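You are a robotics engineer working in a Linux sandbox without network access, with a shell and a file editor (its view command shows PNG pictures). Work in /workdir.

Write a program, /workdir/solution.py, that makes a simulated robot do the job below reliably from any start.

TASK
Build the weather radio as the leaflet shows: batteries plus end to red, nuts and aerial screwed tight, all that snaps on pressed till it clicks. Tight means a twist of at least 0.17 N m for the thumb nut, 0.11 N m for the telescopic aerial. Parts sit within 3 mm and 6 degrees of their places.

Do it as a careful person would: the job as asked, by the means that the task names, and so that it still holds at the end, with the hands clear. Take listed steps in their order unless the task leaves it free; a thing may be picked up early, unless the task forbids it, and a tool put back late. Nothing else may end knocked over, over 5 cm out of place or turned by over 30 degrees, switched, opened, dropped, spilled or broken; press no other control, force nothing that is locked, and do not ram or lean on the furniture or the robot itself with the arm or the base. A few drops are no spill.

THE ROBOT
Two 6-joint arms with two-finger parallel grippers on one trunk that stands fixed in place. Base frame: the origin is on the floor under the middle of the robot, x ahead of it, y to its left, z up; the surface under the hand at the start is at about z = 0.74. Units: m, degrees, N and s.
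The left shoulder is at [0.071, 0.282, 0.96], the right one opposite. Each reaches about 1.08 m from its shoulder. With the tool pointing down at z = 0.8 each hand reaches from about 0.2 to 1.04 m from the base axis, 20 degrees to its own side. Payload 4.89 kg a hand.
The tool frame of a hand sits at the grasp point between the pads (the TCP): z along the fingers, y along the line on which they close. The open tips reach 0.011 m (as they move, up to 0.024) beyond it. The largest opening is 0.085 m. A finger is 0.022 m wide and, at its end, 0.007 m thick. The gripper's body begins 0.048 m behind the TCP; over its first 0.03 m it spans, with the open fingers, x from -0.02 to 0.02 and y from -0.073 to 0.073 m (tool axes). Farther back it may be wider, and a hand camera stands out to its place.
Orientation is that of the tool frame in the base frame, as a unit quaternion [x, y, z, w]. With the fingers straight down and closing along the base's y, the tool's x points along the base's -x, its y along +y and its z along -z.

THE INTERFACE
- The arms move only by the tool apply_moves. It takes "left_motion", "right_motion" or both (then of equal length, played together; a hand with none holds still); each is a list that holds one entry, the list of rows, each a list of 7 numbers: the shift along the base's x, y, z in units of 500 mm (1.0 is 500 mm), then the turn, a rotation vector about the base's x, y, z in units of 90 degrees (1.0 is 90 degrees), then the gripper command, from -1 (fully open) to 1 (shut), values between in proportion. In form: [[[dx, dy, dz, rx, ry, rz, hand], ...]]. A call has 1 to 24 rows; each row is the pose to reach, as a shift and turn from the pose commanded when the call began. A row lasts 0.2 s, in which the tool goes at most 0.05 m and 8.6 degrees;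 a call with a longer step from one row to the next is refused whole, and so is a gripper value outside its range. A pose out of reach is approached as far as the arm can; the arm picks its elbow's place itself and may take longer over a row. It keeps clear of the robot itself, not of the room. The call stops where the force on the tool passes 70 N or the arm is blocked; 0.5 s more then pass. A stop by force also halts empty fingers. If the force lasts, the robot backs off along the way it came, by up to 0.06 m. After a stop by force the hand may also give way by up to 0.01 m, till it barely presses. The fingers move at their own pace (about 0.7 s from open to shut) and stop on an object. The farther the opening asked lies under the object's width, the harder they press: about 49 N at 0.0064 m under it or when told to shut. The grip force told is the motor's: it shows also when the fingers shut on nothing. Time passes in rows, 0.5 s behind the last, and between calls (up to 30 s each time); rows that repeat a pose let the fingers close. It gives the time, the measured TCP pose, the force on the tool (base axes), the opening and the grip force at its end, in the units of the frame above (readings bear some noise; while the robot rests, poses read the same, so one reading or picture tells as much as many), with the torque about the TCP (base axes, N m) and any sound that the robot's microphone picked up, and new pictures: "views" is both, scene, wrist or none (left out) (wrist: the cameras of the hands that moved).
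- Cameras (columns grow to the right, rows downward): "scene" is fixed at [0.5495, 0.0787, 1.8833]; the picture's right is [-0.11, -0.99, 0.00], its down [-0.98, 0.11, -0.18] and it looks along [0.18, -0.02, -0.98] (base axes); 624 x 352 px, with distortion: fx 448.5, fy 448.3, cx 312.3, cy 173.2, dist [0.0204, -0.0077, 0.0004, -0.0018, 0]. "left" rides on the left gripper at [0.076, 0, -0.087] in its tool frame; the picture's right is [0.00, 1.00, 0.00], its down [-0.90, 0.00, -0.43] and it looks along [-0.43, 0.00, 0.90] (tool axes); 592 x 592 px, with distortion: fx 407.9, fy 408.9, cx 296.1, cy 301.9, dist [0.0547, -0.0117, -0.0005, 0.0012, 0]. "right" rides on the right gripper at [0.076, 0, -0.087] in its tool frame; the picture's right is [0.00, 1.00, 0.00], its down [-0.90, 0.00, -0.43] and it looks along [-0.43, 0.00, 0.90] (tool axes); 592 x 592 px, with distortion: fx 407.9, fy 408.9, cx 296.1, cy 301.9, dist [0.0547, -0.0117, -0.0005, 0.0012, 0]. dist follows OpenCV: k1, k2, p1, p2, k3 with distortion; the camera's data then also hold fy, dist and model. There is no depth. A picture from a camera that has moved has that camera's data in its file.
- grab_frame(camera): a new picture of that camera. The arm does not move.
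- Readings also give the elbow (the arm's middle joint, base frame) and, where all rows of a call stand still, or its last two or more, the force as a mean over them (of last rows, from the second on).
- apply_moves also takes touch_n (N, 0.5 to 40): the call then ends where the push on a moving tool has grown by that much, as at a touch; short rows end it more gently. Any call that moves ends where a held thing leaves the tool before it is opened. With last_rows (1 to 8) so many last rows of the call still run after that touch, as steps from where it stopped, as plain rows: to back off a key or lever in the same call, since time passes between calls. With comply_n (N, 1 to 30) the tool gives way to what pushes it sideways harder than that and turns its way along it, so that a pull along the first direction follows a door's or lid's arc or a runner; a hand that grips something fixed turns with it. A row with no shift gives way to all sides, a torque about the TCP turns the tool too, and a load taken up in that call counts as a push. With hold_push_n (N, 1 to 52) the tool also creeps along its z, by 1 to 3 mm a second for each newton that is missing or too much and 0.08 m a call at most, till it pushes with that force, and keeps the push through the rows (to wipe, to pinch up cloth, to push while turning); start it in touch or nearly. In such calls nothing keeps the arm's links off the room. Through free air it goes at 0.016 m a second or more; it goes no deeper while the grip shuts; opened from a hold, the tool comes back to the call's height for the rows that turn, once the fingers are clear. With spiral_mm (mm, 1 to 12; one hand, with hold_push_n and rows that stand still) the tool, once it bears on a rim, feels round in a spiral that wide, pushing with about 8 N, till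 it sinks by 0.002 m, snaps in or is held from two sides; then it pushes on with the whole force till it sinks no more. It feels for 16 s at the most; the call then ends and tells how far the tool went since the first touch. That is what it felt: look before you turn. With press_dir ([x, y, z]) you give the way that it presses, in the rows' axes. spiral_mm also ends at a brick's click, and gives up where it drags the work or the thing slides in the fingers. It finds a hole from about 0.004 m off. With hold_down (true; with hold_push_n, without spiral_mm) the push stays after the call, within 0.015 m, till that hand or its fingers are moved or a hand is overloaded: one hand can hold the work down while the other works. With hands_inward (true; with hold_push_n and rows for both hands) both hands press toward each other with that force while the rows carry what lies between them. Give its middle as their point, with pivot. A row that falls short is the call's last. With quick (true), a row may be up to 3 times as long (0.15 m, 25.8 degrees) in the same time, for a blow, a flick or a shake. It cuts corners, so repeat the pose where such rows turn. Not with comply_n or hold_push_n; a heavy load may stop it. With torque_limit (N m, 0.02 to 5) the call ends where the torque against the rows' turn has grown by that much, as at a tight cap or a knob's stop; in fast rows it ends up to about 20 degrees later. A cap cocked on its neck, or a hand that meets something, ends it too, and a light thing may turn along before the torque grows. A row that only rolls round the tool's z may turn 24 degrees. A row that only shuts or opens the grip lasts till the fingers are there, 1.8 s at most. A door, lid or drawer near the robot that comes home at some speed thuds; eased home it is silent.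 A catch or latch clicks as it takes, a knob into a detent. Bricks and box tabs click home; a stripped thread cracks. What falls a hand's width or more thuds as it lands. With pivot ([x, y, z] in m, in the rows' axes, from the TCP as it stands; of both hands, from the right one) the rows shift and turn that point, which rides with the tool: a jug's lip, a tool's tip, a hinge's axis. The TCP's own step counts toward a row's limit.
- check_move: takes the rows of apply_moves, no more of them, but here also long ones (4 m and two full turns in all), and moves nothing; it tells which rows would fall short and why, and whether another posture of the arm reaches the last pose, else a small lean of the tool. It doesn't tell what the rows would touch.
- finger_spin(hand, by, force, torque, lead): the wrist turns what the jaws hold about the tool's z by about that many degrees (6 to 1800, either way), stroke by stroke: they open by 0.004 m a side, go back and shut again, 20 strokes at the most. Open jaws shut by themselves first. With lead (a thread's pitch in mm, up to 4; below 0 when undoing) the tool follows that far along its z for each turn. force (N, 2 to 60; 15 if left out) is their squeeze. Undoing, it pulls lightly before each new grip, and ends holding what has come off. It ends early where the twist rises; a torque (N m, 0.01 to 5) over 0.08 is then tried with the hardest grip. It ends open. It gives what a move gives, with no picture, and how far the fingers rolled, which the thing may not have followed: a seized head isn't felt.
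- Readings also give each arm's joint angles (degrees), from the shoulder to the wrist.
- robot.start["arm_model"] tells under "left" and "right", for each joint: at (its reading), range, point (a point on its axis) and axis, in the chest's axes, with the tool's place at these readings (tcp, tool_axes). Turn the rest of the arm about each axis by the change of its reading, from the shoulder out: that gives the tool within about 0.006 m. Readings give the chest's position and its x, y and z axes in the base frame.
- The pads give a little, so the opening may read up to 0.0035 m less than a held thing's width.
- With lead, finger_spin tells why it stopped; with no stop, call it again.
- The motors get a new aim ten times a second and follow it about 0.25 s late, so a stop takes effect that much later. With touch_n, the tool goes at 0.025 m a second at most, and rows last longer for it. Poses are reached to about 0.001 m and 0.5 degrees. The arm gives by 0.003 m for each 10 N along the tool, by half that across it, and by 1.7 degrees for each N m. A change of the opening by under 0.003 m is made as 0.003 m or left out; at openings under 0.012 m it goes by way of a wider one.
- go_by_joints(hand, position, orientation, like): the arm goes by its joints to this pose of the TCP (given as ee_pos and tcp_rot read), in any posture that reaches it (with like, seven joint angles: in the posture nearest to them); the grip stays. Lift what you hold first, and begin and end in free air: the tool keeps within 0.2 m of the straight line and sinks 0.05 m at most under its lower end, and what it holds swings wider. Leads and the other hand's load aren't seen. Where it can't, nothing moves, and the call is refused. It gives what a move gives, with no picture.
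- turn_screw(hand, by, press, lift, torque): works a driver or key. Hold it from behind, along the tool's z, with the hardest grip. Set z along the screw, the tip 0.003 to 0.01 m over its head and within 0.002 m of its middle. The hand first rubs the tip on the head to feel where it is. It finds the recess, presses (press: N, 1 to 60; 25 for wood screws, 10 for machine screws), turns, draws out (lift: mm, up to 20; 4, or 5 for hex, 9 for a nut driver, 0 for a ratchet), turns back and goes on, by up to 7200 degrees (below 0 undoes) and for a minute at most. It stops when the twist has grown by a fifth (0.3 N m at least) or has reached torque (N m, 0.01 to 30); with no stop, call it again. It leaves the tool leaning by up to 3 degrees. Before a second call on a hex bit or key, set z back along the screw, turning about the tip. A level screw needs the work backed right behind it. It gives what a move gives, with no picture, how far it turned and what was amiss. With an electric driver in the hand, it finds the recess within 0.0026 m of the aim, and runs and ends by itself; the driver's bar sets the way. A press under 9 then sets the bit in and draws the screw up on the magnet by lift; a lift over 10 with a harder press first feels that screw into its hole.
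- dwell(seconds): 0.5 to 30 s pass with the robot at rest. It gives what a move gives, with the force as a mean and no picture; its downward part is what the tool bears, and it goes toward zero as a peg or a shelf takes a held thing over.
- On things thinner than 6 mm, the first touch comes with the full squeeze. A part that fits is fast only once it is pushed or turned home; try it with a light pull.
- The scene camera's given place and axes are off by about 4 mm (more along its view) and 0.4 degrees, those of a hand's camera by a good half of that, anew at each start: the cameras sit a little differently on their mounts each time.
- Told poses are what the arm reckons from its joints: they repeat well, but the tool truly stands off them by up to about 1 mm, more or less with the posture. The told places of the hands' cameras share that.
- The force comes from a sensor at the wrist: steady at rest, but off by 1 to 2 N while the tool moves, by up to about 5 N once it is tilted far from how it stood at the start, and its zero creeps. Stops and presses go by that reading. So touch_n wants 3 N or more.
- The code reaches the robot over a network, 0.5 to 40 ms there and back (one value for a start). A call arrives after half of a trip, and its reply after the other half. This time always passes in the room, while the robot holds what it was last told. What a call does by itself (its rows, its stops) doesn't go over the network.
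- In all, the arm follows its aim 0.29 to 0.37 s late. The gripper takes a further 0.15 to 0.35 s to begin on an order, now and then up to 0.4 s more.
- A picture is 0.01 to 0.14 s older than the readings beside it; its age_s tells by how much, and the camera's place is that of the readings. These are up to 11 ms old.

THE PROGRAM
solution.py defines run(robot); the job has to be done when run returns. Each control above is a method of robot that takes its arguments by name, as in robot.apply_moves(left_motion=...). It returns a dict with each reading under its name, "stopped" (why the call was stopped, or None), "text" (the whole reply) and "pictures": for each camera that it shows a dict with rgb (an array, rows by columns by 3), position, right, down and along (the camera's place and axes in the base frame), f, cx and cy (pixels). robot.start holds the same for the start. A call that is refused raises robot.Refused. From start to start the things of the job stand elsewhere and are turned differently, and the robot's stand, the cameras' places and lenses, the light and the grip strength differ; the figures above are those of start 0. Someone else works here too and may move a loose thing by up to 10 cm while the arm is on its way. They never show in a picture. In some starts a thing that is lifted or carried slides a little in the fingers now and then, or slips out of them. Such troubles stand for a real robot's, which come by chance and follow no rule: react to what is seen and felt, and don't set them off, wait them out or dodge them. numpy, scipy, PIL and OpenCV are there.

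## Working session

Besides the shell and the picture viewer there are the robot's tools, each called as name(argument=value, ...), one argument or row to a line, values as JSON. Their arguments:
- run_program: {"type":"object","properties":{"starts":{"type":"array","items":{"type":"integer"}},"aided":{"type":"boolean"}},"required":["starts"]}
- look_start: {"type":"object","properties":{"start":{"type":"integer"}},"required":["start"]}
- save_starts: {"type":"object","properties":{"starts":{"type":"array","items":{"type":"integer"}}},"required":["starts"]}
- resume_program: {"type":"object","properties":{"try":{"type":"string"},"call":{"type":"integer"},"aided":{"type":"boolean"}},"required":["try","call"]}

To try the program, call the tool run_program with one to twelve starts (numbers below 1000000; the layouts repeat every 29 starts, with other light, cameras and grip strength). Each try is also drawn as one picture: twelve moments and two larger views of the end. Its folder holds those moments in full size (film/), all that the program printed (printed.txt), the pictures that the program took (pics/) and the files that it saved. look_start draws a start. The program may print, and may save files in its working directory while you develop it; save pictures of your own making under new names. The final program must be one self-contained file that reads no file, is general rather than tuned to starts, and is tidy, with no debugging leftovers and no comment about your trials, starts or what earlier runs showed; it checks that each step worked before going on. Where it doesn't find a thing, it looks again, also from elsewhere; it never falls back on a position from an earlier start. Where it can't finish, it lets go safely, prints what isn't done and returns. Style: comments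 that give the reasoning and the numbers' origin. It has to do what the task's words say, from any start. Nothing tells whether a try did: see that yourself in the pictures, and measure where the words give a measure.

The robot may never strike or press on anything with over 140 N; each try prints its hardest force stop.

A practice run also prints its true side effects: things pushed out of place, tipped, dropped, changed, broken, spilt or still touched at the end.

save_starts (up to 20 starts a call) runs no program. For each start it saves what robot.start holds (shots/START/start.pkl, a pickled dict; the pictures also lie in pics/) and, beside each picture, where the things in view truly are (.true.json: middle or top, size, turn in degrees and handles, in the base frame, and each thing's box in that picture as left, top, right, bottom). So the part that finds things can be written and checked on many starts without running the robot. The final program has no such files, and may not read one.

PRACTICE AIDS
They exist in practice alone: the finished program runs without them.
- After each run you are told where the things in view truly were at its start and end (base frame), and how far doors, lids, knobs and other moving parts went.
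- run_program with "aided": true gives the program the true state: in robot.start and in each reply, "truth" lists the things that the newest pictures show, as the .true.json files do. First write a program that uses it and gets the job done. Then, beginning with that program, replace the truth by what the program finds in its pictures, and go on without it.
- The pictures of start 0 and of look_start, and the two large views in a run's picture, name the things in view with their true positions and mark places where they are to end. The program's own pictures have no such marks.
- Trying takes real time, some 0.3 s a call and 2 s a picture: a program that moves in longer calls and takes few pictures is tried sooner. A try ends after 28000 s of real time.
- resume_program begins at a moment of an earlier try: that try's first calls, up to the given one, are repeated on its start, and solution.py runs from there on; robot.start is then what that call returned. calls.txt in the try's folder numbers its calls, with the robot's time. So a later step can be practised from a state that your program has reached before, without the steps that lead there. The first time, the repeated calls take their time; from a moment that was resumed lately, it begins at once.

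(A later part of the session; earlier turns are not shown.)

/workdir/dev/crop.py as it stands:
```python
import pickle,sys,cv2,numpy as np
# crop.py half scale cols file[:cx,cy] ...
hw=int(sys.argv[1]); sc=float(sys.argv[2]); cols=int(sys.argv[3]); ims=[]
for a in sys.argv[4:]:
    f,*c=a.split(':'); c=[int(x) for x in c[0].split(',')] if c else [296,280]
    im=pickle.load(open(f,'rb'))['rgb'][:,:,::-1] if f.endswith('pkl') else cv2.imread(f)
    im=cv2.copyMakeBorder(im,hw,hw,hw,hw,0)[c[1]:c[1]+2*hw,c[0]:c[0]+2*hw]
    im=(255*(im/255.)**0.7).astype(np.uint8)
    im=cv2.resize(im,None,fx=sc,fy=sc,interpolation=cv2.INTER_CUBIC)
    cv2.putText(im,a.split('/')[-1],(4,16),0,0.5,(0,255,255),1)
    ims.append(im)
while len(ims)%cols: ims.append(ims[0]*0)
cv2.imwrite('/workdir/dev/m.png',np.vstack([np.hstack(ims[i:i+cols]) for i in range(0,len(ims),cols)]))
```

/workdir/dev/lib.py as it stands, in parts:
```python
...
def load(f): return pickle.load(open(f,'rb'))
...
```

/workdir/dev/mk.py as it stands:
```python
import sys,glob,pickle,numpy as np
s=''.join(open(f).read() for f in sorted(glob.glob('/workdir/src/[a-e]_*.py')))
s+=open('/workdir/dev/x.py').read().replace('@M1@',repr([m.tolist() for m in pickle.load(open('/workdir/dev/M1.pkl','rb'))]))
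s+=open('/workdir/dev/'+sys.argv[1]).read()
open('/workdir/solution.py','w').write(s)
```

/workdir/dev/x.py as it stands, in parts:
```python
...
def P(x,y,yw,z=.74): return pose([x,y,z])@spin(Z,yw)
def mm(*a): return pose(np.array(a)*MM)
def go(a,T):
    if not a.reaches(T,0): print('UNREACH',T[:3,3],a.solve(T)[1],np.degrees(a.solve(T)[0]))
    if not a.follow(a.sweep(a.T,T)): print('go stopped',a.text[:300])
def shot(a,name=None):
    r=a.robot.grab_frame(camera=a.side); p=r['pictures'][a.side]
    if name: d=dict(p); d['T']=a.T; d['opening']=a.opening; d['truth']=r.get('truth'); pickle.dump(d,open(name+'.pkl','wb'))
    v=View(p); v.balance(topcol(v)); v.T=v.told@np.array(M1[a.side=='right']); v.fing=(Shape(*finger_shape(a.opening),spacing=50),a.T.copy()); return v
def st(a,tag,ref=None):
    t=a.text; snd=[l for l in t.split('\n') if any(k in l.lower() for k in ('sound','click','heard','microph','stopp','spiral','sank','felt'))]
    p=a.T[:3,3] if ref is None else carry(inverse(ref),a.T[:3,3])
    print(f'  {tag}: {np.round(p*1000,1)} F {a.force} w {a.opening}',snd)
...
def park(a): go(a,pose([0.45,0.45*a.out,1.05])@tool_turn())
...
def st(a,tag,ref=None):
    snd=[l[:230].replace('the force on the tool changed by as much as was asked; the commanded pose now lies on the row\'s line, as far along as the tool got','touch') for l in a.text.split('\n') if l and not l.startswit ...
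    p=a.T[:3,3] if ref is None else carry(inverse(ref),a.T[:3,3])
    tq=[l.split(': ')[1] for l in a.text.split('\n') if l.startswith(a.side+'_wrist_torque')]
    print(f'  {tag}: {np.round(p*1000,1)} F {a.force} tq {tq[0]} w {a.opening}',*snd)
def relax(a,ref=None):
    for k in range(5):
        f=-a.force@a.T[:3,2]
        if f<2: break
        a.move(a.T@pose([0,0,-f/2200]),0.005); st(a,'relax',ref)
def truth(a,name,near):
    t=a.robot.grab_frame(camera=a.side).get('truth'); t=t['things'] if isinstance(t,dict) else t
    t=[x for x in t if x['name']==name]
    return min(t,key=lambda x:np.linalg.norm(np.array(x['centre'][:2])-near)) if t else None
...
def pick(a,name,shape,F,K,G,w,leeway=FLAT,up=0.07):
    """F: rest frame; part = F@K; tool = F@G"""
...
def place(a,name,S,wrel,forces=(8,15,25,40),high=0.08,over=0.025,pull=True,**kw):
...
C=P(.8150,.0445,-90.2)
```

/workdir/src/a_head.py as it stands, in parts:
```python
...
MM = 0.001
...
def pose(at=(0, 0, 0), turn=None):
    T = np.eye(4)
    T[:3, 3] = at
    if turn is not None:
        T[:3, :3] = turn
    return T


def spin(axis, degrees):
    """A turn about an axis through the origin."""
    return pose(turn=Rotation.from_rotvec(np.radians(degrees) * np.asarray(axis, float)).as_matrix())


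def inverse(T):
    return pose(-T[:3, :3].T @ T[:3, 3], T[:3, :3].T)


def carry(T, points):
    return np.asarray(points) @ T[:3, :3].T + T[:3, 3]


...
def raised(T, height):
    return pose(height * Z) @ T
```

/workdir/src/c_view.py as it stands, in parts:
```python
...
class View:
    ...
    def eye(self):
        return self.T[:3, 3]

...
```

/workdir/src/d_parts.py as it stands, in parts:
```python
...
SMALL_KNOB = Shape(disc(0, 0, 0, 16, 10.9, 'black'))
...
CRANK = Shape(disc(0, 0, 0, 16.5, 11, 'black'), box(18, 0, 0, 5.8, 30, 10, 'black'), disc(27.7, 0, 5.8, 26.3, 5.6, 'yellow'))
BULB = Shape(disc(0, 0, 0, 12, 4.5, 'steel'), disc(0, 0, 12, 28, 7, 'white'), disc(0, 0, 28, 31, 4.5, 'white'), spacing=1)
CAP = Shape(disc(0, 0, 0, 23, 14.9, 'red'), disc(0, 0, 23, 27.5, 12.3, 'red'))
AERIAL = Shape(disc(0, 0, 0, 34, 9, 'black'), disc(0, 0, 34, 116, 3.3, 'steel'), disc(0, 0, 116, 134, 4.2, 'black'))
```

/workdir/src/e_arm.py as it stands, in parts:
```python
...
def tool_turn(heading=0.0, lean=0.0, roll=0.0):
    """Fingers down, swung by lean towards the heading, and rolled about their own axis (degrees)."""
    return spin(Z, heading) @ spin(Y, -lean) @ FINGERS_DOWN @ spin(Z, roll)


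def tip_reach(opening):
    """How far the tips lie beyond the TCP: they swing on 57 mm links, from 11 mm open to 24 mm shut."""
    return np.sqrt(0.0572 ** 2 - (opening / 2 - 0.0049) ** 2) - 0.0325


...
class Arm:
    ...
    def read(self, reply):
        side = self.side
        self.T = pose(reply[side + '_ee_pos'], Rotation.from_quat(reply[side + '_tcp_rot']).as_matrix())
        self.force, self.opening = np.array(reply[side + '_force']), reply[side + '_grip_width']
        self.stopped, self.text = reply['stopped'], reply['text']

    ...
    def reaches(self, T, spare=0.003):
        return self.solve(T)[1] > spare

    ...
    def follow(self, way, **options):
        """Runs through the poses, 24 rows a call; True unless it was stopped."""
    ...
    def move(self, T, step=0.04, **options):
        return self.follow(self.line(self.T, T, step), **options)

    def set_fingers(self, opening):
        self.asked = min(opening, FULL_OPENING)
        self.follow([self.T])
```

```bash
cd /workdir; cat runs/010_start0/printed.txt | grep -v '^left_\|^chest'
```

```text
nut1
  fit [-0.2 -0.4 -0.3] [-0. -0. -0.] 0.85
  grip: [ 733.9 -200.6  767.4] F [0.  0.1 0.5] tq [0.01, 0.01, 0.0] w 0.0244
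  inhand [ 0.3 -0.3  0.1] [-0.  -0.2 -0. ] 0.73
  touch: [ 0.4  0.1 10.2] F [-0.5 -1.  -0.1] tq [0.04, 0.05, -0.01] w 0.0244 stopped in row 8 (right hand): touch
  push: [ 0.2 -0.1  5.8] F [-1.5 -1.1  6. ] tq [-0.02, 0.11, -0.01] w 0.0244
  turn60: [ 0.1 -0.   5.6] F [-3.2 -3.7  3.8] tq [-0.09, -0.12, 0.02] w 0.0244
  turn60: [-0.   0.1  5.4] F [-1.6 -1.1  5.4] tq [0.0, 0.11, 0.02] w 0.0244
  turn60: [0.1 0.3 5.3] F [-1.4 -1.   5.4] tq [0.0, 0.14, 0.02] w 0.0244
  relax: [0.1 0.3 5.3] F [0.2 0.  0.7] tq [-0.01, 0.07, 0.03] w 0.0244
  spin: [ 0.1 -0.2  4.3] F [0.2 0.  0. ] tq [-0.01, 0.05, 0.0] w 0.036 fingers rolled: 360.0 strokes: 3
time_s: 405.8
right_ee_pos: [0.8019, -0.0007, 0.8178]
right_tcp_rot: [0.571, 0.821, -0.004, 0.004]
right_force: [0.2, 0.0, 0.0]
right_mean force: [-0.1, -0.2, -0.04]
right_wrist_torque: [-0.01, 0.05, 0.0]
right_grip_width: 0.036
right_grasp_force: 0.1
right_joint angles: [20.6, 59.8, 0.0, 47.1, 106.8, 90.6, 90.3]
right_elbow: [0.4011, -0.2841, 1.1743]
fingers rolled: 360.0
strokes: 3
{'name': 'thumb nut', 'centre': [0.802, 0.001, 0.798], 'size': [0.025, 0.025, 0.016], 'yaw': -53.0, 'tilt': 0, 'foot_top_z': [0.79, 0.806]}
  spin: [ 0.2 -0.2  3.8] F [-0.1 -0.5  0.2] tq [0.06, 0.01, -0.01] w 0.036 fingers rolled: 360.0 strokes: 3

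{'name': 'thumb nut', 'centre': [0.802, 0.001, 0.797], 'size': [0.025, 0.025, 0.016], 'yaw': -53.0, 'tilt': 0, 'foot_top_z': [0.789, 0.805]}
  spin: [0.3 0.1 3.3] F [0.5 0.1 0. ] tq [-0.03, 0.11, 0.0] w 0.036 fingers rolled: 360.0 strokes: 3

{'name': 'thumb nut', 'centre': [0.802, 0.001, 0.796], 'size': [0.025, 0.025, 0.016], 'yaw': -52.0, 'tilt': 0, 'foot_top_z': [0.788, 0.804]}
  spin: [-0.1 -0.3  2.6] F [0.2 0.1 0. ] tq [-0.02, 0.05, 0.01] w 0.036 fingers rolled: 360.0 strokes: 3

{'name': 'thumb nut', 'centre': [0.802, 0.001, 0.795], 'size': [0.025, 0.025, 0.016], 'yaw': -51.0, 'tilt': 0, 'foot_top_z': [0.787, 0.803]}
  spin: [0.2 0.2 1. ] F [ 0.1  0.1 -0.1] tq [-0.02, 0.04, 0.01] w 0.0372 fingers rolled: 360.0 strokes: 3

{'name': 'thumb nut', 'centre': [0.801, 0.001, 0.794], 'size': [0.025, 0.025, 0.016], 'yaw': -50.0, 'tilt': 0, 'foot_top_z': [0.786, 0.802]}
nut2
  fit [ 0.9 -0.5 -0.3] [-0. -0.  0.] 0.84
  grip: [616.4  -4.7 766.5] F [ 0.1 -0.1  0. ] tq [0.02, 0.03, 0.01] w 0.0248
  inhand [0.6 0.2 0. ] [ 0.1 -0.2 -0. ] 0.67
  touch: [0.6 0.6 8.8] F [ 0.  -0.7 -0.6] tq [0.1, 0.01, 0.01] w 0.0248 stopped in row 8 (left hand): touch
  spin: [1.1 1.2 7.1] F [-0.1 -0.1 -0.1] tq [0.0, -0.01, 0.01] w 0.0364 fingers rolled: 1060.0 strokes: 7
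{'name': 'thumb nut', 'centre': [0.804, 0.167, 0.797], 'size': [0.025, 0.025, 0.016], 'yaw': -131.0, 'tilt': 0, 'foot_top_z': [0.789, 0.805]}
  spin: [0.4 1.6 6.3] F [ 0.  -0.3 -0.2] tq [0.06, 0.0, 0.03] w 0.0364 fingers rolled: 900.0 strokes: 6
{'name': 'thumb nut', 'centre': [0.804, 0.168, 0.795], 'size': [0.025, 0.025, 0.016], 'yaw': 49.0, 'tilt': 0, 'foot_top_z': [0.787, 0.803]}
  spin: [0.6 1.5 5. ] F [ 0.  -0.8  0.3] tq [0.13, 0.02, 0.03] w 0.0372 fingers rolled: 361.0 strokes: 5 stopped: the twist at the wrist rose to the torque asked for
{'name': 'thumb nut', 'centre': [0.804, 0.168, 0.794], 'size': [0.025, 0.025, 0.016], 'yaw': 40.0, 'tilt': 0, 'foot_top_z': [0.786, 0.802]}
tk
  fit [-0.3 -0.6 -0.8] [ 0. -0.  0.] 0.94
  grip: [612.3 111.7 766.2] F [ 0.  -0.4  0.9] tq [0.04, 0.03, 0.01] w 0.0336
  inhand [ 0.4  0.1 -0.3] [-0.3 -0.6  0. ] 0.76
  touch: [0.3 0.3 0.2] F [-0.4  0.2  1.3] tq [0.02, -0.06, 0.05] w 0.0336 stopped in row 10 (left hand): touch
  push 8: [0.5 0.4 0.1] F [-1.4  0.9  7.9] tq [0.03, -0.02, 0.04] w 0.0336
  push 15: [ 0.7  0.3 -0. ] F [-3.5  1.4 14. ] tq [0.11, 0.05, 0.04] w 0.0336
  push 25: [ 0.8  0.3 -0.2] F [-3.4  1.8 23.1] tq [0.13, 0.05, 0.04] w 0.0336
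  push 40: [ 1.1 -0.4 -6.6] F [-6.6  3.8 40.4] tq [0.15, 0.47, 0.01] w 0.0332
  relax: [ 0.8 -0.3 -6.4] F [ 0.8 -0.1  6.4] tq [0.07, 0.0, 0.04] w 0.0332
  relax: [ 0.1 -0.2 -6.2] F [-0.7 -0.4  0.7] tq [0.07, -0.05, 0.01] w 0.0332
  pull: [ 0.2 -0.4 -3.1] F [-0.5 -0.4 -0.3] tq [0.06, -0.06, 0.01] w 0.0332
  down: [ 0.3  0.7 -4. ] F [-0.4 -0.8 -0.4] tq [0.09, -0.07, 0.02] w 0.0332
  open: [ 0.3  0.6 -4. ] F [-0.7 -0.8 -0.2] tq [0.13, -0.1, 0.01] w 0.042
k1
UNREACH [0.95  0.171 0.857] -0.009395176911867642 [-7.29178111e+00  8.03097635e+01  0.00000000e+00  6.84482095e-15
 -1.54357879e-15 -1.27082189e+01]
  fit [-0.2  0.5 -0.4] [-0. -0.  0.] 0.85
  grip: [950.6 171.1 766.5] F [-0.3 -0.8  0. ] tq [0.13, -0.02, 0.02] w 0.022
  inhand [ 0.5  0.  -1. ] [-0.1 -0.1 -0. ] 0.92
  touch: [0.1 0.2 0.6] F [-0.2 -0.9  1. ] tq [0.14, -0.05, 0.04] w 0.022 stopped in row 10 (left hand): touch
  push 8: [0.5 0.1 0.6] F [-1.4 -0.2  8.1] tq [0.13, -0.04, 0.04] w 0.022
  push 15: [0.5 0.1 0.5] F [-1.8  0.3 15.4] tq [0.18, 0.0, 0.03] w 0.022
  push 25: [0.7 0.1 0.6] F [-4.6  1.5 24.7] tq [0.18, 0.05, 0.03] w 0.022
  push 40: [ 1.5  0.3 -5.8] F [-6.   3.2 39.5] tq [0.0, 0.21, -0.03] w 0.0216 heard: snap
  relax: [ 1.4  0.3 -5.7] F [ 3.6 -0.7  4.9] tq [-0.05, -0.14, 0.01] w 0.0216
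  relax: [ 1.3  0.3 -5.7] F [ 4.9 -1.3  1. ] tq [-0.04, -0.22, -0.01] w 0.0216
  pull: [ 0.8  0.4 -3.9] F [ 2.9 -1.  -0.5] tq [0.08, -0.18, -0.01] w 0.0216 stopped in row 4 (left hand): touch
  down: [ 0.8  0.2 -3.9] F [ 4.7  0.8 -0.8] tq [0.11, -0.29, -0.01] w 0.0216
  open: [ 0.1  0.4 -4.1] F [-0.4 -0.4 -0.2] tq [0.06, -0.04, 0.01] w 0.0284
k2
UNREACH [ 0.94813576 -0.02526546  0.85914815] -0.014693493214564035 [-18.45599441  82.58893561   0.          14.90663336  -1.69027845
  -6.32286137]
  fit [-0.   0.  -0.5] [-0. -0. -0.] 0.94
  grip: [941.9 -20.9 797.4] F [ 0.3 -0.3  0. ] tq [0.09, 0.07, -0.02] w 0.0
  inhand [ 0. -0.  0.] [-0. -0.  0.] 0.0
  touch: [-0.2 -0.   4.7] F [ 0.6 -0.7  0.4] tq [0.11, 0.06, -0.02] w 0.0 stopped in row 9 (left hand): touch
  push 8: [-0.1 -0.2  4.4] F [-1.6  2.3  8. ] tq [0.14, 0.08, -0.02] w 0.0
  push 15: [ 0.  -0.3  4.3] F [-3.   4.8 13.9] tq [0.17, 0.16, -0.04] w 0.0
  push 25: [ 0.1 -0.4  4.2] F [-5.8  7.5 24. ] tq [0.22, 0.18, -0.04] w 0.0
  push 40: [ 0.3 -0.3  4. ] F [-9.5 12.9 37.6] tq [0.24, 0.26, -0.07] w 0.0
  relax: [ 0.  -0.3  4.5] F [1.6 0.9 4.2] tq [0.16, 0.05, -0.01] w 0.0
  relax: [ 0.  -0.4  5. ] F [ 1.1 -0.5  0.6] tq [0.13, 0.1, -0.02] w 0.0
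  pull: [-0.1 -0.7  7.7] F [ 0.9 -0.9 -0.2] tq [0.14, 0.12, -0.03] w 0.0
  down: [ 0.  -0.1  4.5] F [ 0.1 -1.1  0.7] tq [0.1, 0.03, 0.0] w 0.0 stopped in row 4 (left hand): touch
  open: [-0.9 -0.   4.8] F [ 0.5 -0.8 -0.4] tq [0.08, 0.06, 0.02] w 0.028
```

```bash
cd /workdir; tail -2 runs/010_start0/calls.txt; cd dev; python - <<'E'
from lib import *
for n,s,T in load('G0.pkl'):
    if n in('crank','bulb'): print(n,np.round(T,4).tolist())
E
cd ..; cat >> dev/x.py <<'E'
def press(a,name,top,R,forces=(10,20,25,30,35,40,45,50)):
    a.asked=0; S=pose(top+tip_reach(0)*Z)@R; ref=pose(S[:3,3])
    go(a,raised(S,.04)); a.set_fingers(0); a.move(raised(S,.008)); a.move(raised(S,-.004),.003,touch_n=4); st(a,name+' touch',ref)
    for f in forces:
        a.follow([a.T]*6,hold_push_n=f); st(a,f'push {f}',ref)
        if 'heard' in a.text: break
    a.move(raised(a.T,.06))
E
cat > dev/e5.py <<'E'
def run(robot):
    L,R=Arm(robot,'left'),Arm(robot,'right'); I=np.eye(4); RD=[.01,.01,.001,1e-4,1e-4,1e-4]
    press(L,'tk',carry(C,np.array([-2,-46,65])*MM),tool_turn(0))
    # crank
    Tc=np.array(@CRANK@); z=Tc[:3,2]; hd=np.degrees(np.arctan2(-z[1],-z[0])); print('hd',hd)
    F=P(*Tc[:2,3],hd,Tc[2,3]); K=inverse(F)@Tc; side=np.sign(K[1,0])
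    G=mm(-11.5,side*8.2,-4)@tool_turn(0,30,0)@mm(0,0,-tip_reach(.044)/MM)
    pick(L,'crank',CRANK,F,K,G,0.065,leeway=[.01,.01,.001,.05,.05,.1])
    H=inverse(G)@K
    best=None
    for yw in range(0,360,10):
        S=P(.70,.36,yw)@inverse(H); c=S[:3,2]@[1,0,0]
        if L.reaches(S) and (best is None or c>best[0]): best=c,yw,S
    print(best); S=best[2]
    go(L,raised(L.T,.08)); place(L,'crank',S,0.06,forces=(),high=.12,pull=False)
    G=mm(0,0,28)@tool_turn(0)
    pick(L,'crank2',CRANK,P(.70,.36,best[1]),I,G if L.reaches(P(.70,.36,best[1])@G) else G@spin(Z,180),0.04)
    place(L,'crank2',C@mm(20,36,48)@(G if L.reaches(P(.70,.36,best[1])@G) else G@spin(Z,180)),0.03,forces=(8,15),high=.06)
    press(L,'crank',carry(C,np.array([20,36,65])*MM),tool_turn(-90))
    park(L)
    G=mm(0,0,4)@tool_turn(0,15)@mm(0,0,-24.3)
    pick(R,'k2',SMALL_KNOB,P(.954,-.028,25),I,G,0.04,RD,up=0.05)
    place(R,'k2',C@mm(-95,-46,49)@spin(Z,180)@G,0.028,high=0.06,forces=(8,),pull=False)
    press(R,'k2',carry(C,np.array([-95,-46,65])*MM),tool_turn(0))
    # bulb
    Tb=np.array(@BULB@); z=Tb[:3,2]; hd=np.degrees(np.arctan2(-z[1],-z[0])); print('hd',hd)
    F=P(*Tb[:2,3],hd,.747); K=spin(Y,-90)
    G=mm(-26,0,-1)@tool_turn(0,23,0)@mm(0,0,-tip_reach(.014)/MM)
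    pick(R,'bulb',BULB,F,K,G,0.03,leeway=[.01,.01,.001,.05,.05,.1])
    H=inverse(G)@K
    go(R,raised(R.T,.1))
    S=min((C@mm(45,-58,30)@spin(Z,yw)@inverse(H) for yw in range(0,360,10)),key=lambda S:-S[:3,2]@[1,0.2,0]); ref=pose(S[:3,3]); a=R
    go(a,raised(S,.15)); a.move(raised(S,.04)); shot(a,'bulb_s'); a.move(raised(S,.024),.005);shot(a,'bulb_s2')
    a.move(raised(S,-.002),.003,touch_n=4); st(a,'touch',ref); shot(a,'bulb_s3')
    a.set_fingers(.02); st(a,'open',ref); shot(a,'bulb_s4'); a.move(raised(a.T,.03),.01); shot(a,'bulb_e'); print(truth(a,'alert lamp',np.zeros(2))); a.move(raised(a.T,.1))
    press(R,'bulb',carry(C,np.array([45,-58,68])*MM),tool_turn(0))
    shot(a,'bulb_e2'); print(truth(a,'alert lamp',np.zeros(2)))
    park(R)
E
cd dev; python - <<'E'
from lib import *
s=open('e5.py').read()
for n,_,T in load('G0.pkl'):
    if n in('crank','bulb'): s=s.replace('@'+n.upper()+'@',repr(T.tolist()))
open('e5.py','w').write(s)
E
cd ..; python dev/mk.py e5.py; python -c "import solution"
```

```text
373 831.4 s grab_frame
374 834.8 s apply_moves
crank [[-0.983, -0.1435, -0.1143, 0.6503], [-0.1127, -0.0194, 0.9934, 0.1677], [-0.1448, 0.9895, 0.0029, 0.7493], [0.0, 0.0, 0.0, 1.0]]
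bulb [[0.0137, 0.5038, 0.8637, 0.6323], [-0.0041, 0.8638, -0.5038, -0.2917], [-0.9999, 0.0034, 0.0139, 0.7447], [0.0, 0.0, 0.0, 1.0]]
```

```bash
cd /workdir; sed -i 's/side\*8.2/side*11/; s/F=P(\*Tc\[:2,3\],hd,Tc\[2,3\])/Tc[2,3]=.751; F=P(*Tc[:2,3],hd,.751)/; s/mm(-26,0,-1)/mm(-25,0,-1.8)/; s/leeway=\[.01,.01,.001,.05,.05,.1\]/leeway=[.01,.01,1e-4,1e-3,1e-3,.1]/' dev/e5.py; python dev/mk.py e5.py; python -c "import solution"
```

```text
(no output)
```

resume_program(
  try="010_start0",
  call=374,
  aided=true,
)

```text
start 0: the program ran to its end; ended at 1016 s after 125 calls; force stops 0; side effects: none; picture: runs/011_start0/film.png
truly, at the start (base frame, m): radio chassis middle [0.815, 0.045, 0.769], turned -90.0 degrees; loudspeaker middle [0.684, 0.011, 0.756], turned -25.0 degrees; dynamo middle [0.741, -0.285, 0.766], turned 19.0 degrees; tuner board middle [0.684, 0.426, 0.76], turned 171.0 degrees; radio panel middle [0.875, 0.357, 0.754], turned 72.0 degrees; ferrite rod middle [0.714, -0.365, 0.748], turned 44.0 degrees; radio battery middle [0.953, 0.077, 0.753], turned -106.0 degrees; radio battery middle [0.677, 0.078, 0.753], turned 178.0 degrees; radio battery middle [0.884, -0.364, 0.753], turned 33.0 degrees; battery lid middle [0.945, -0.215, 0.752], turned 0.0 degrees; thumb nut middle [0.616, -0.004, 0.748], turned -154.0 degrees; thumb nut middle [0.734, -0.2, 0.748], turned 36.0 degrees; telescopic aerial middle [0.664, -0.248, 0.815], turned -80.0 degrees; small knob middle [0.954, -0.028, 0.749], turned -105.0 degrees; small knob middle [0.95, 0.171, 0.749], turned -15.0 degrees; tuning knob middle [0.612, 0.112, 0.749], turned 38.0 degrees
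truly, at the end (base frame, m): radio chassis middle [0.815, 0.045, 0.769], turned -90.0 degrees; tuner board middle [0.769, 0.094, 0.778], turned -90.0 degrees; radio panel middle [0.815, 0.083, 0.796], turned -90.0 degrees; battery lid middle [0.814, -0.056, 0.789], turned -90.0 degrees; thumb nut middle [0.804, 0.167, 0.794], turned 40.0 degrees; thumb nut middle [0.802, 0.0, 0.794], turned -50.0 degrees; telescopic aerial middle [0.664, -0.248, 0.815], turned -80.0 degrees; small knob middle [0.77, 0.141, 0.796], turned -40.0 degrees; small knob middle [0.769, 0.098, 0.796], turned 12.0 degrees; tuning knob middle [0.769, 0.048, 0.796], turned -149.0 degrees; winding crank middle [0.851, 0.014, 0.802], turned -91.0 degrees; alert lamp middle [0.757, 0.001, 0.787], turned -176.0 degrees; lamp dome middle [0.725, 0.232, 0.753], turned -76.0 degrees; check valve middle [0.68, -0.625, 0.751], turned -90.0 degrees; pump knob middle [0.76, -0.53, 0.754], turned -90.0 degrees; parts rest middle [0.654, -0.19, 0.75], turned -80.0 degrees
   0.1 -0. ] F [-0.1 -0.6 -0.1] tq [0.09, 0.0, 0.02] w 0.0295
  crank touch: [-0.4  0.1 -0.6] F [-0.3 -0.4  1.1] tq [0.06, -0.03, 0.03] w 0.0 stopped in row 4 (left hand): touch
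  push 10: [ 0.1  0.1 -0.8] F [-2.3  0.7 10.5] tq [0.08, 0.06, 0.03] w 0.0
  push 20: [ 0.4 -0.1 -1.1] F [-4.8  1.8 20.7] tq [0.11, 0.11, 0.03] w 0.0
  push 25: [ 0.3  0.2 -1.9] F [-3.7  1.7 25.5] tq [0.15, 0.14, 0.01] w 0.0 heard: snap
k2
  fit [-0.4 -1.2 -0.4] [ 0. -0.  0.] 0.9
  grip: [948.2 -31.8 766.9] F [-0.3  1.5  0.8] tq [-0.2, 0.0, -0.04] w 0.022
  inhand [0.5 0.1 0.4] [ 0.1 -0.2  0. ] 0.79
  touch: [ 0.2  0.1 -0.5] F [-0.5  0.6  1.5] tq [-0.11, -0.07, 0.02] w 0.022 stopped in row 10 (right hand): touch
  push 8: [ 0.6  1.1 -0.7] F [-0.1  0.4  7.2] tq [-0.12, -0.04, 0.01] w 0.022
  relax: [ 0.7  1.1 -0.7] F [-1.   0.5  4.1] tq [-0.12, -0.03, 0.01] w 0.022
  relax: [ 0.7  0.1 -0.6] F [-0.3  1.1  0.7] tq [-0.12, -0.03, 0.02] w 0.022
  open: [ 0.7  0.1 -0.6] F [-0.3  0.4  0.1] tq [-0.07, -0.02, 0.02] w 0.0276
  k2 touch: [ 0.3 -0.1  1. ] F [0.1 0.1 1.2] tq [-0.02, 0.02, 0.05] w 0.0 stopped in row 5 (right hand): touch
  push 10: [0.7 0.2 0.8] F [-0.6 -0.2  8.7] tq [-0.05, 0.05, 0.05] w 0.0
  push 20: [0.6 0.8 0.5] F [-1.2 -1.4 20.4] tq [-0.1, 0.05, 0.05] w 0.0
  push 25: [0.8 0.6 0.3] F [-3.4 -0.2 25.7] tq [-0.08, 0.09, 0.04] w 0.0
  push 30: [ 0.5  0.7 -0.6] F [-4.1 -2.9 28.8] tq [-0.13, 0.21, 0.02] w 0.0 heard: snap
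hd 149.74689460592634
bulb
  fit [-0.4 -0.6 -0. ] [-0.  -0.  -0.9] 0.76
  grip: [ 662.6 -309.5  767.6] F [ 0.3 -1.2 -0.5] tq [0.15, 0.06, 0.0] w 0.0136
  inhand [ 0.9 -0.6  1.4] [-1.5 -1.4  0. ] 0.6
UNREACH [ 0.73624729 -0.00385481  0.95463599] -1.0 [ 26.56013377  43.94900681  97.86351007  66.09198834 -15.39321573
 173.2887484 ]
  touch: [ 0.5 -0.1  8.1] F [-0.4  3.6  5.1] tq [-0.2, 0.6, -0.56] w 0.0136 stopped in row 8 (right hand): touch
  open: [ 0.5 -0.1  8.2] F [-0.6  3.6  4.4] tq [-0.21, 0.65, -0.58] w 0.02
{'name': 'alert lamp', 'centre': [0.756, 0.001, 0.788], 'size': [0.014, 0.014, 0.034], 'yaw': -176.0, 'tilt': 0, 'foot_top_z': [0.771, 0.805]}
  bulb touch: [ 0.2  0.3 -3. ] F [0.1 0.  0.8] tq [0.0, 0.01, 0.04] w 0.0 stopped in row 4 (right hand): touch
  push 10: [ 0.6  0.5 -3.3] F [ 0.2 -0.5 10.9] tq [0.01, 0.08, 0.03] w 0.0
  push 20: [ 1.2  0.3 -4.4] F [-2.2 -2.6 20.6] tq [-0.05, 0.11, 0.03] w 0.0 heard: snap
{'name': 'alert lamp', 'centre': [0.757, 0.001, 0.787], 'size': [0.014, 0.014, 0.034], 'yaw': -176.0, 'tilt': 0, 'foot_top_z': [0.77, 0.804]}
```

```bash
cd /workdir; cat runs/011_start0/printed.txt | head -70; cd dev; python crop.py 200 0.9 5 ../runs/011_start0/{crank_b,crank_h,crank_s,crank_e,crank2_b,crank2_s,crank2_e,k2_e,bulb_b,bulb_h,bulb_s2,bulb_s3,bulb_s4,bulb_e,bulb_e2}.pkl
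```

```text
  tk touch: [-0.1  0.1 -0.2] F [-0.3 -0.4  1.3] tq [0.07, -0.02, 0.02] w 0.0 stopped in row 5 (left hand): touch
  push 10: [ 0.1 -0.1 -0.4] F [-1.8  0.  10. ] tq [0.1, 0.06, 0.02] w 0.0
  push 20: [ 0.3 -0.2 -0.6] F [-4.7  1.6 19.5] tq [0.17, 0.14, 0.02] w 0.0
  push 25: [ 0.6 -0.5 -0.7] F [-5.8  2.2 24.7] tq [0.15, 0.19, 0.03] w 0.0
  push 30: [ 0.6 -0.6 -0.9] F [-5.1  2.1 29.7] tq [0.2, 0.17, 0.02] w 0.0
  push 35: [ 0.6 -0.2 -1.8] F [-5.8  2.9 33.4] tq [0.15, 0.23, 0.05] w 0.0 heard: snap
hd -83.43521248481004
crank
  fit [-0.3  0.  -0. ] [ 0.   0.  -0.7] 0.83
  grip: [636.8 188.9 766.5] F [ 1.7 -0.8 -0.4] tq [0.07, 0.18, -0.13] w 0.0435
  inhand [-0.2 -0.7 -1.7] [-0.3 -0.  -1.6] 0.68
(np.float64(0.8466741313632095), 70, array([[ 4.92140757e-01, -2.02337318e-01,  8.46674131e-01,
         6.87477872e-01],
       [-1.01681635e-01, -9.79315889e-01, -1.74932087e-01,
         3.73819539e-01],
       [ 8.64556719e-01, -1.29687436e-16, -5.02535253e-01,
         7.62586297e-01],
       [ 0.00000000e+00,  0.00000000e+00,  0.00000000e+00,
         1.00000000e+00]]))
  touch: [0.5 0.6 0.4] F [3.2 1.5 2.9] tq [0.03, 0.58, -0.27] w 0.0435 stopped in row 10 (left hand): touch
  open: [0.5 0.6 0.4] F [3.  1.8 2.2] tq [0.01, 0.57, -0.28] w 0.0603
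crank2
  fit [ 1.  -1.1 -0.6] [-0.  -0.  -0.5] 0.84
  grip: [701.1 360.6 767.1] F [-0.1 -0.5  0.1] tq [0.08, -0.02, 0.02] w 0.022
  inhand [ 1.2  0.3 -0.3] [ 0.  -1.6 -0.2] 0.72
  touch: [0.2 0.  8.5] F [-0.4 -0.3 -0.3] tq [0.04, -0.04, 0.03] w 0.022 stopped in row 9 (left hand): touch
  push 8: [ 0.8  0.1 -0.4] F [-2.6  0.7  9.2] tq [0.02, -0.07, 0.03] w 0.022
  push 15: [ 0.8  0.2 -0.5] F [-1.6  0.4 15.4] tq [0.06, -0.01, 0.03] w 0.022
  relax: [ 0.5  0.1 -0.3] F [ 0.  -0.8  3.7] tq [0.08, -0.1, 0.03] w 0.022
  relax: [ 0.5  0.1 -0.1] F [-0.2 -0.7  1.1] tq [0.08, -0.05, 0.03] w 0.022
  pull: [0.4 0.3 2.9] F [-0.1 -0.3 -0.1] tq [0.04, 0.01, 0.02] w 0.022
  down: [-0.   0.1 -0. ] F [0.  0.  0.5] tq [0.1, -0.03, 0.03] w 0.022 stopped in row 3 (left hand): touch
  open: [-0.   0.1 -0. ] F [-0.1 -0.6 -0.1] tq [0.09, 0.0, 0.02] w 0.0295
  crank touch: [-0.4  0.1 -0.6] F [-0.3 -0.4  1.1] tq [0.06, -0.03, 0.03] w 0.0 stopped in row 4 (left hand): touch
  push 10: [ 0.1  0.1 -0.8] F [-2.3  0.7 10.5] tq [0.08, 0.06, 0.03] w 0.0
  push 20: [ 0.4 -0.1 -1.1] F [-4.8  1.8 20.7] tq [0.11, 0.11, 0.03] w 0.0
  push 25: [ 0.3  0.2 -1.9] F [-3.7  1.7 25.5] tq [0.15, 0.14, 0.01] w 0.0 heard: snap
k2
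  fit [-0.4 -1.2 -0.4] [ 0. -0.  0.] 0.9
  grip: [948.2 -31.8 766.9] F [-0.3  1.5  0.8] tq [-0.2, 0.0, -0.04] w 0.022
  inhand [0.5 0.1 0.4] [ 0.1 -0.2  0. ] 0.79
  touch: [ 0.2  0.1 -0.5] F [-0.5  0.6  1.5] tq [-0.11, -0.07, 0.02] w 0.022 stopped in row 10 (right hand): touch
  push 8: [ 0.6  1.1 -0.7] F [-0.1  0.4  7.2] tq [-0.12, -0.04, 0.01] w 0.022
  relax: [ 0.7  1.1 -0.7] F [-1.   0.5  4.1] tq [-0.12, -0.03, 0.01] w 0.022
  relax: [ 0.7  0.1 -0.6] F [-0.3  1.1  0.7] tq [-0.12, -0.03, 0.02] w 0.022
  open: [ 0.7  0.1 -0.6] F [-0.3  0.4  0.1] tq [-0.07, -0.02, 0.02] w 0.0276
  k2 touch: [ 0.3 -0.1  1. ] F [0.1 0.1 1.2] tq [-0.02, 0.02, 0.05] w 0.0 stopped in row 5 (right hand): touch
  push 10: [0.7 0.2 0.8] F [-0.6 -0.2  8.7] tq [-0.05, 0.05, 0.05] w 0.0
  push 20: [0.6 0.8 0.5] F [-1.2 -1.4 20.4] tq [-0.1, 0.05, 0.05] w 0.0
  push 25: [0.8 0.6 0.3] F [-3.4 -0.2 25.7] tq [-0.08, 0.09, 0.04] w 0.0
  push 30: [ 0.5  0.7 -0.6] F [-4.1 -2.9 28.8] tq [-0.13, 0.21, 0.02] w 0.0 heard: snap
hd 149.74689460592634
bulb
  fit [-0.4 -0.6 -0. ] [-0.  -0.  -0.9] 0.76
  grip: [ 662.6 -309.5  767.6] F [ 0.3 -1.2 -0.5] tq [0.15, 0.06, 0.0] w 0.0136
  inhand [ 0.9 -0.6  1.4] [-1.5 -1.4  0. ] 0.6
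UNREACH [ 0.73624729 -0.00385481  0.95463599] -1.0 [ 26.56013377  43.94900681  97.86351007  66.09198834 -15.39321573
 173.2887484 ]
  touch: [ 0.5 -0.1  8.1] F [-0.4  3.6  5.1] tq [-0.2, 0.6, -0.56] w 0.0136 stopped in row 8 (right hand): touch
  open: [ 0.5 -0.1  8.2] F [-0.6  3.6  4.4] tq [-0.21, 0.65, -0.58] w 0.02
{'name': 'alert lamp', 'centre': [0.756, 0.001, 0.788], 'size': [0.014, 0.014, 0.034], 'yaw': -176.0, 'tilt': 0, 'foot_top_z': [0.771, 0.805]}
  bulb touch: [ 0.2  0.3 -3. ] F [0.1 0.  0.8] tq [0.0, 0.01, 0.04] w 0.0 stopped in row 4 (right hand): touch
  push 10: [ 0.6  0.5 -3.3] F [ 0.2 -0.5 10.9] tq [0.01, 0.08, 0.03] w 0.0
  push 20: [ 1.2  0.3 -4.4] F [-2.2 -2.6 20.6] tq [-0.05, 0.11, 0.03] w 0.0 heard: snap
{'name': 'alert lamp', 'centre': [0.757, 0.001, 0.787], 'size': [0.014, 0.014, 0.034], 'yaw': -176.0, 'tilt': 0, 'foot_top_z': [0.77, 0.804]}
```

View /workdir/dev/m.png

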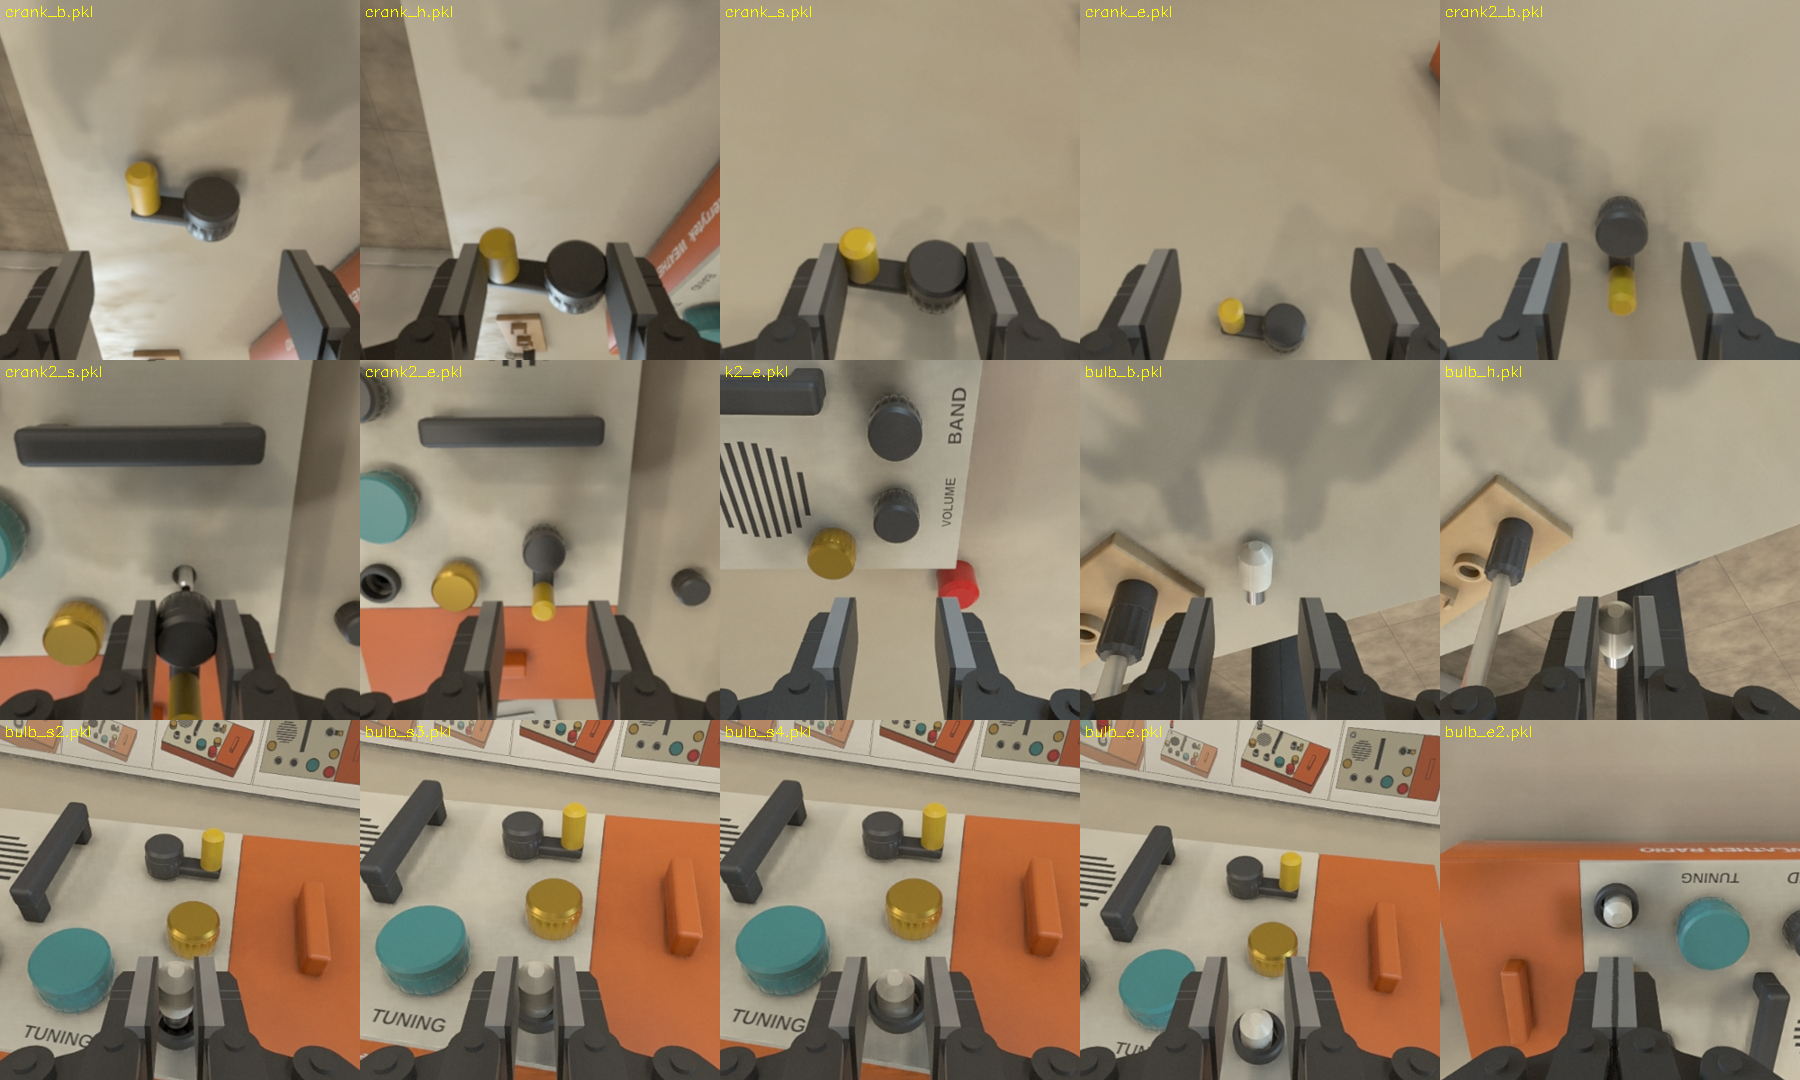

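```bash
cd /workdir; tail -1 runs/011_start0/calls.txt; cat > dev/e6.py <<'E'
def run(robot):
    L,R=Arm(robot,'left'),Arm(robot,'right'); I=np.eye(4); RD=[.01,.01,.001,1e-4,1e-4,1e-4]
    G=mm(0,0,36)@tool_turn(0)
    pick(L,'cap',CAP,P(.725,.232,0),I,G,0.05,RD)
    place(L,'cap',C@mm(45,-58,46)@spin(Z,90)@G,0.038,high=0.06,forces=(8,),pull=False)
    press(L,'cap',carry(C,np.array([45,-58,75])*MM),tool_turn(0))
    G=mm(0,0,118)@tool_turn(0,12)@mm(0,0,-24.6)
    go(L,P(.664,-.2,-45,.98)@tool_turn(0,12))
    pick(L,'aer',AERIAL,P(.664,-.248,-45,.748),I,G,0.03,[.01,.01,.001,.02,.02,1e-4],up=0.05)
    a=L; go(a,raised(a.T,.03))
    S=C@mm(-122,62,46)@spin(Z,70)@G; ref=pose(S[:3,3])
    go(a,raised(S,.06)); a.move(raised(S,.025)); shot(a,'aer_s')
    a.move(raised(S,-0.004),0.003,touch_n=4); st(a,'touch',ref)
    a.follow([a.T]*6,hold_push_n=6); st(a,'push',ref); relax(a,ref)
    a.set_fingers(.03); a.move(raised(a.T,.04)); print(truth(a,'telescopic aerial',S[:2,3]))
    S=C@mm(-122,62,52)@spin(Z,70)@mm(0,0,114+24.6)@tool_turn(); a.move(raised(S,.03)); shot(a,'aer_s2'); a.set_fingers(0.018); a.move(S,.01)
    for k in range(5):
        r=robot.finger_spin(hand='left',by=1440,force=15,torque=0.14,lead=1.0); a.read(r); st(a,'spin',ref); print({k:v for k,v in r.items() if not k.startswith(('left','right','chest','text','truth'))})
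        t=truth(a,'telescopic aerial',S[:2,3]); print(t)
        if 'stopped' in a.text: break
    a.set_fingers(0); st(a,'shut',ref)
    for k in range(6):
        a.move(a.T@spin(Z,4)); st(a,'twist',ref)
    a.set_fingers(.03);  st(a,'open',ref); a.move(raised(a.T,.04)); shot(a,'aer_e'); print(truth(a,'telescopic aerial',S[:2,3]))
    park(a)
    G=mm(0,0,27.5)@tool_turn(0); a=R; a.asked=.04
    S=C@mm(45,-13,46)@spin(Z,200)@G; ref=pose(S[:3,3])
    go(a,raised(S,.07)); a.move(S,.01)
    r=robot.finger_spin(hand='right',by=720,force=15,torque=0.22,lead=1.0); a.read(r); st(a,'spin',ref)
    a.set_fingers(0); st(a,'shut',ref)
    for k in range(6):
        a.move(a.T@spin(Z,1.5)); st(a,'twist',ref)
        if abs(float(a.text.split('right_wrist_torque: [')[1].split(']')[0].split(',')[2]))>.4: break
    a.set_fingers(.04);  st(a,'open',ref); a.move(raised(a.T,.07)); park(a)
E
python dev/mk.py e6.py; python -c "import solution"
```

```text
499 1015.8 s apply_moves
```

resume_program(
  try="011_start0",
  call=499,
  aided=true,
)

```text
start 0: the program ran to its end; ended at 1134 s after 80 calls; force stops 0; side effects: none; picture: runs/012_start0/film.png
truly, at the start (base frame, m): radio chassis middle [0.815, 0.045, 0.769], turned -90.0 degrees; loudspeaker middle [0.684, 0.011, 0.756], turned -25.0 degrees; dynamo middle [0.741, -0.285, 0.766], turned 19.0 degrees; tuner board middle [0.684, 0.426, 0.76], turned 171.0 degrees; radio panel middle [0.875, 0.357, 0.754], turned 72.0 degrees; ferrite rod middle [0.714, -0.365, 0.748], turned 44.0 degrees; radio battery middle [0.953, 0.077, 0.753], turned -106.0 degrees; radio battery middle [0.677, 0.078, 0.753], turned 178.0 degrees; radio battery middle [0.884, -0.364, 0.753], turned 33.0 degrees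; battery lid middle [0.945, -0.215, 0.752], turned 0.0 degrees; thumb nut middle [0.616, -0.004, 0.748], turned -154.0 degrees; thumb nut middle [0.734, -0.2, 0.748], turned 36.0 degrees; telescopic aerial middle [0.664, -0.248, 0.815], turned -80.0 degrees; small knob middle [0.954, -0.028, 0.749], turned -105.0 degrees; small knob middle [0.95, 0.171, 0.749], turned -15.0 degrees; tuning knob middle [0.612, 0.112, 0.749], turned 38.0 degrees
truly, at the end (base frame, m): radio chassis middle [0.812, 0.045, 0.769], turned -91.0 degrees; radio panel middle [0.813, 0.083, 0.796], turned -91.0 degrees; battery lid middle [0.81, -0.057, 0.789], turned -91.0 degrees; thumb nut middle [0.804, 0.167, 0.794], turned 39.0 degrees; thumb nut middle [0.798, 0.0, 0.794], turned 109.0 degrees; telescopic aerial middle [0.819, 0.126, 0.802], turned -51.0 degrees; small knob middle [0.768, 0.141, 0.796], turned -41.0 degrees; small knob middle [0.767, 0.098, 0.796], turned 11.0 degrees; tuning knob middle [0.766, 0.048, 0.796], turned -149.0 degrees; winding crank middle [0.848, 0.014, 0.802], turned -92.0 degrees; lamp dome middle [0.753, 0.0, 0.8], turned -146.0 degrees; check valve middle [0.68, -0.625, 0.751], turned -90.0 degrees; pump knob middle [0.76, -0.53, 0.754], turned -90.0 degrees; parts rest middle [0.654, -0.19, 0.75], turned -80.0 degrees
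 [0.14, 0.01, 0.01] w 0.0088
  inhand [ 0.7 -0.3 -0.5] [-0.1 -0.1  0. ] 0.57
  touch: [-0.1  0.7 11.7] F [ 0.3 -0.3  0.9] tq [0.06, -0.02, 0.02] w 0.0088 stopped in row 7 (left hand): touch
  push: [ 1.1  0.3 11.7] F [-0.9 -0.5  5.7] tq [0.11, 0.02, 0.03] w 0.0088
  relax: [ 1.1  0.3 11.7] F [-0.4 -0.5  2.7] tq [0.09, -0.05, 0.03] w 0.0088
  relax: [ 0.4  0.2 12.5] F [-0.2 -0.4 -0.1] tq [0.08, 0.02, 0.04] w 0.0088
{'name': 'telescopic aerial', 'centre': [0.82, 0.126, 0.802], 'size': [0.018, 0.018, 0.134], 'yaw': -50.0, 'tilt': 83, 'foot_top_z': [0.783, 0.822]}
  spin: [ 4.5 -1.6  2.6] F [-0.9 -0.2  0.1] tq [0.03, -0.11, 0.03] w 0.0 fingers rolled: 0.0 strokes: 0 stopped: the jaws are shut, and hold nothing
{'stopped': 'the jaws are shut, and hold nothing', 'time_s': 1080.1, 'fingers rolled': 0.0, 'strokes': 0, 'pictures': {}}
{'name': 'telescopic aerial', 'centre': [0.82, 0.126, 0.802], 'size': [0.018, 0.018, 0.134], 'yaw': -50.0, 'tilt': 83, 'foot_top_z': [0.783, 0.822]}
  shut: [ 4.5 -1.6  2.6] F [-0.6 -0.4  0.1] tq [0.06, -0.05, 0.01] w 0.0
  twist: [ 4.5 -1.7  2.6] F [-0.5 -0.2 -0.4] tq [0.05, -0.06, 0.03] w 0.0
  twist: [ 4.6 -1.7  2.6] F [-0.7  0.   0.5] tq [0.01, -0.1, 0.02] w 0.0
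  twist: [ 4.6 -1.6  2.5] F [-0.4 -0.4  0.2] tq [0.08, -0.05, 0.03] w 0.0
  twist: [ 4.6 -1.7  2.5] F [-0.7 -0.2  0.2] tq [0.05, -0.1, 0.01] w 0.0
  twist: [ 4.6 -1.6  2.5] F [-0.5 -0.3  0.2] tq [0.05, -0.07, 0.0] w 0.0
  twist: [ 4.6 -1.6  2.5] F [-0.4 -0.4  0.4] tq [0.07, -0.04, 0.04] w 0.0
  open: [ 4.6 -1.6  2.4] F [-0.6 -0.1  0.1] tq [0.02, -0.06, 0.04] w 0.03
{'name': 'telescopic aerial', 'centre': [0.82, 0.126, 0.802], 'size': [0.018, 0.018, 0.134], 'yaw': -50.0, 'tilt': 83, 'foot_top_z': [0.783, 0.822]}
  spin: [-0.7 -2.2  4. ] F [-0.4 -0.6  0.6] tq [-0.07, 0.16, -0.09] w 0.0248 heard: pop fingers rolled: 182.0 strokes: 3 stopped: it has come off its thread and is still held
  shut: [-0.7 -2.3  4. ] F [ 0.7 -0.2 -0.2] tq [0.09, 0.02, -0.05] w 0.0248
  twist: [-0.7 -2.3  4. ] F [ 0.  -0.4 -0.2] tq [0.02, 0.05, 0.17] w 0.0248
  twist: [-0.8 -2.4  4. ] F [ 0.6 -0.7  0.2] tq [0.03, 0.17, 0.18] w 0.0248
  twist: [-0.8 -2.4  4.1] F [ 0.3 -0.4 -0.2] tq [0.0, 0.09, 0.2] w 0.0244
  twist: [-0.9 -2.5  4.1] F [ 0.8 -0.3  0.4] tq [0.01, 0.1, 0.21] w 0.0244
  twist: [-1.  -2.5  4.1] F [ 0.1 -0.6  0.1] tq [0.0, 0.11, 0.26] w 0.0244
  twist: [-1.  -2.6  4.1] F [ 0.5 -0.6  0.6] tq [-0.05, 0.21, 0.3] w 0.0244
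  open: [-1.  -2.6  4. ] F [0.7 0.1 0. ] tq [-0.01, 0.13, 0.04] w 0.0405
```

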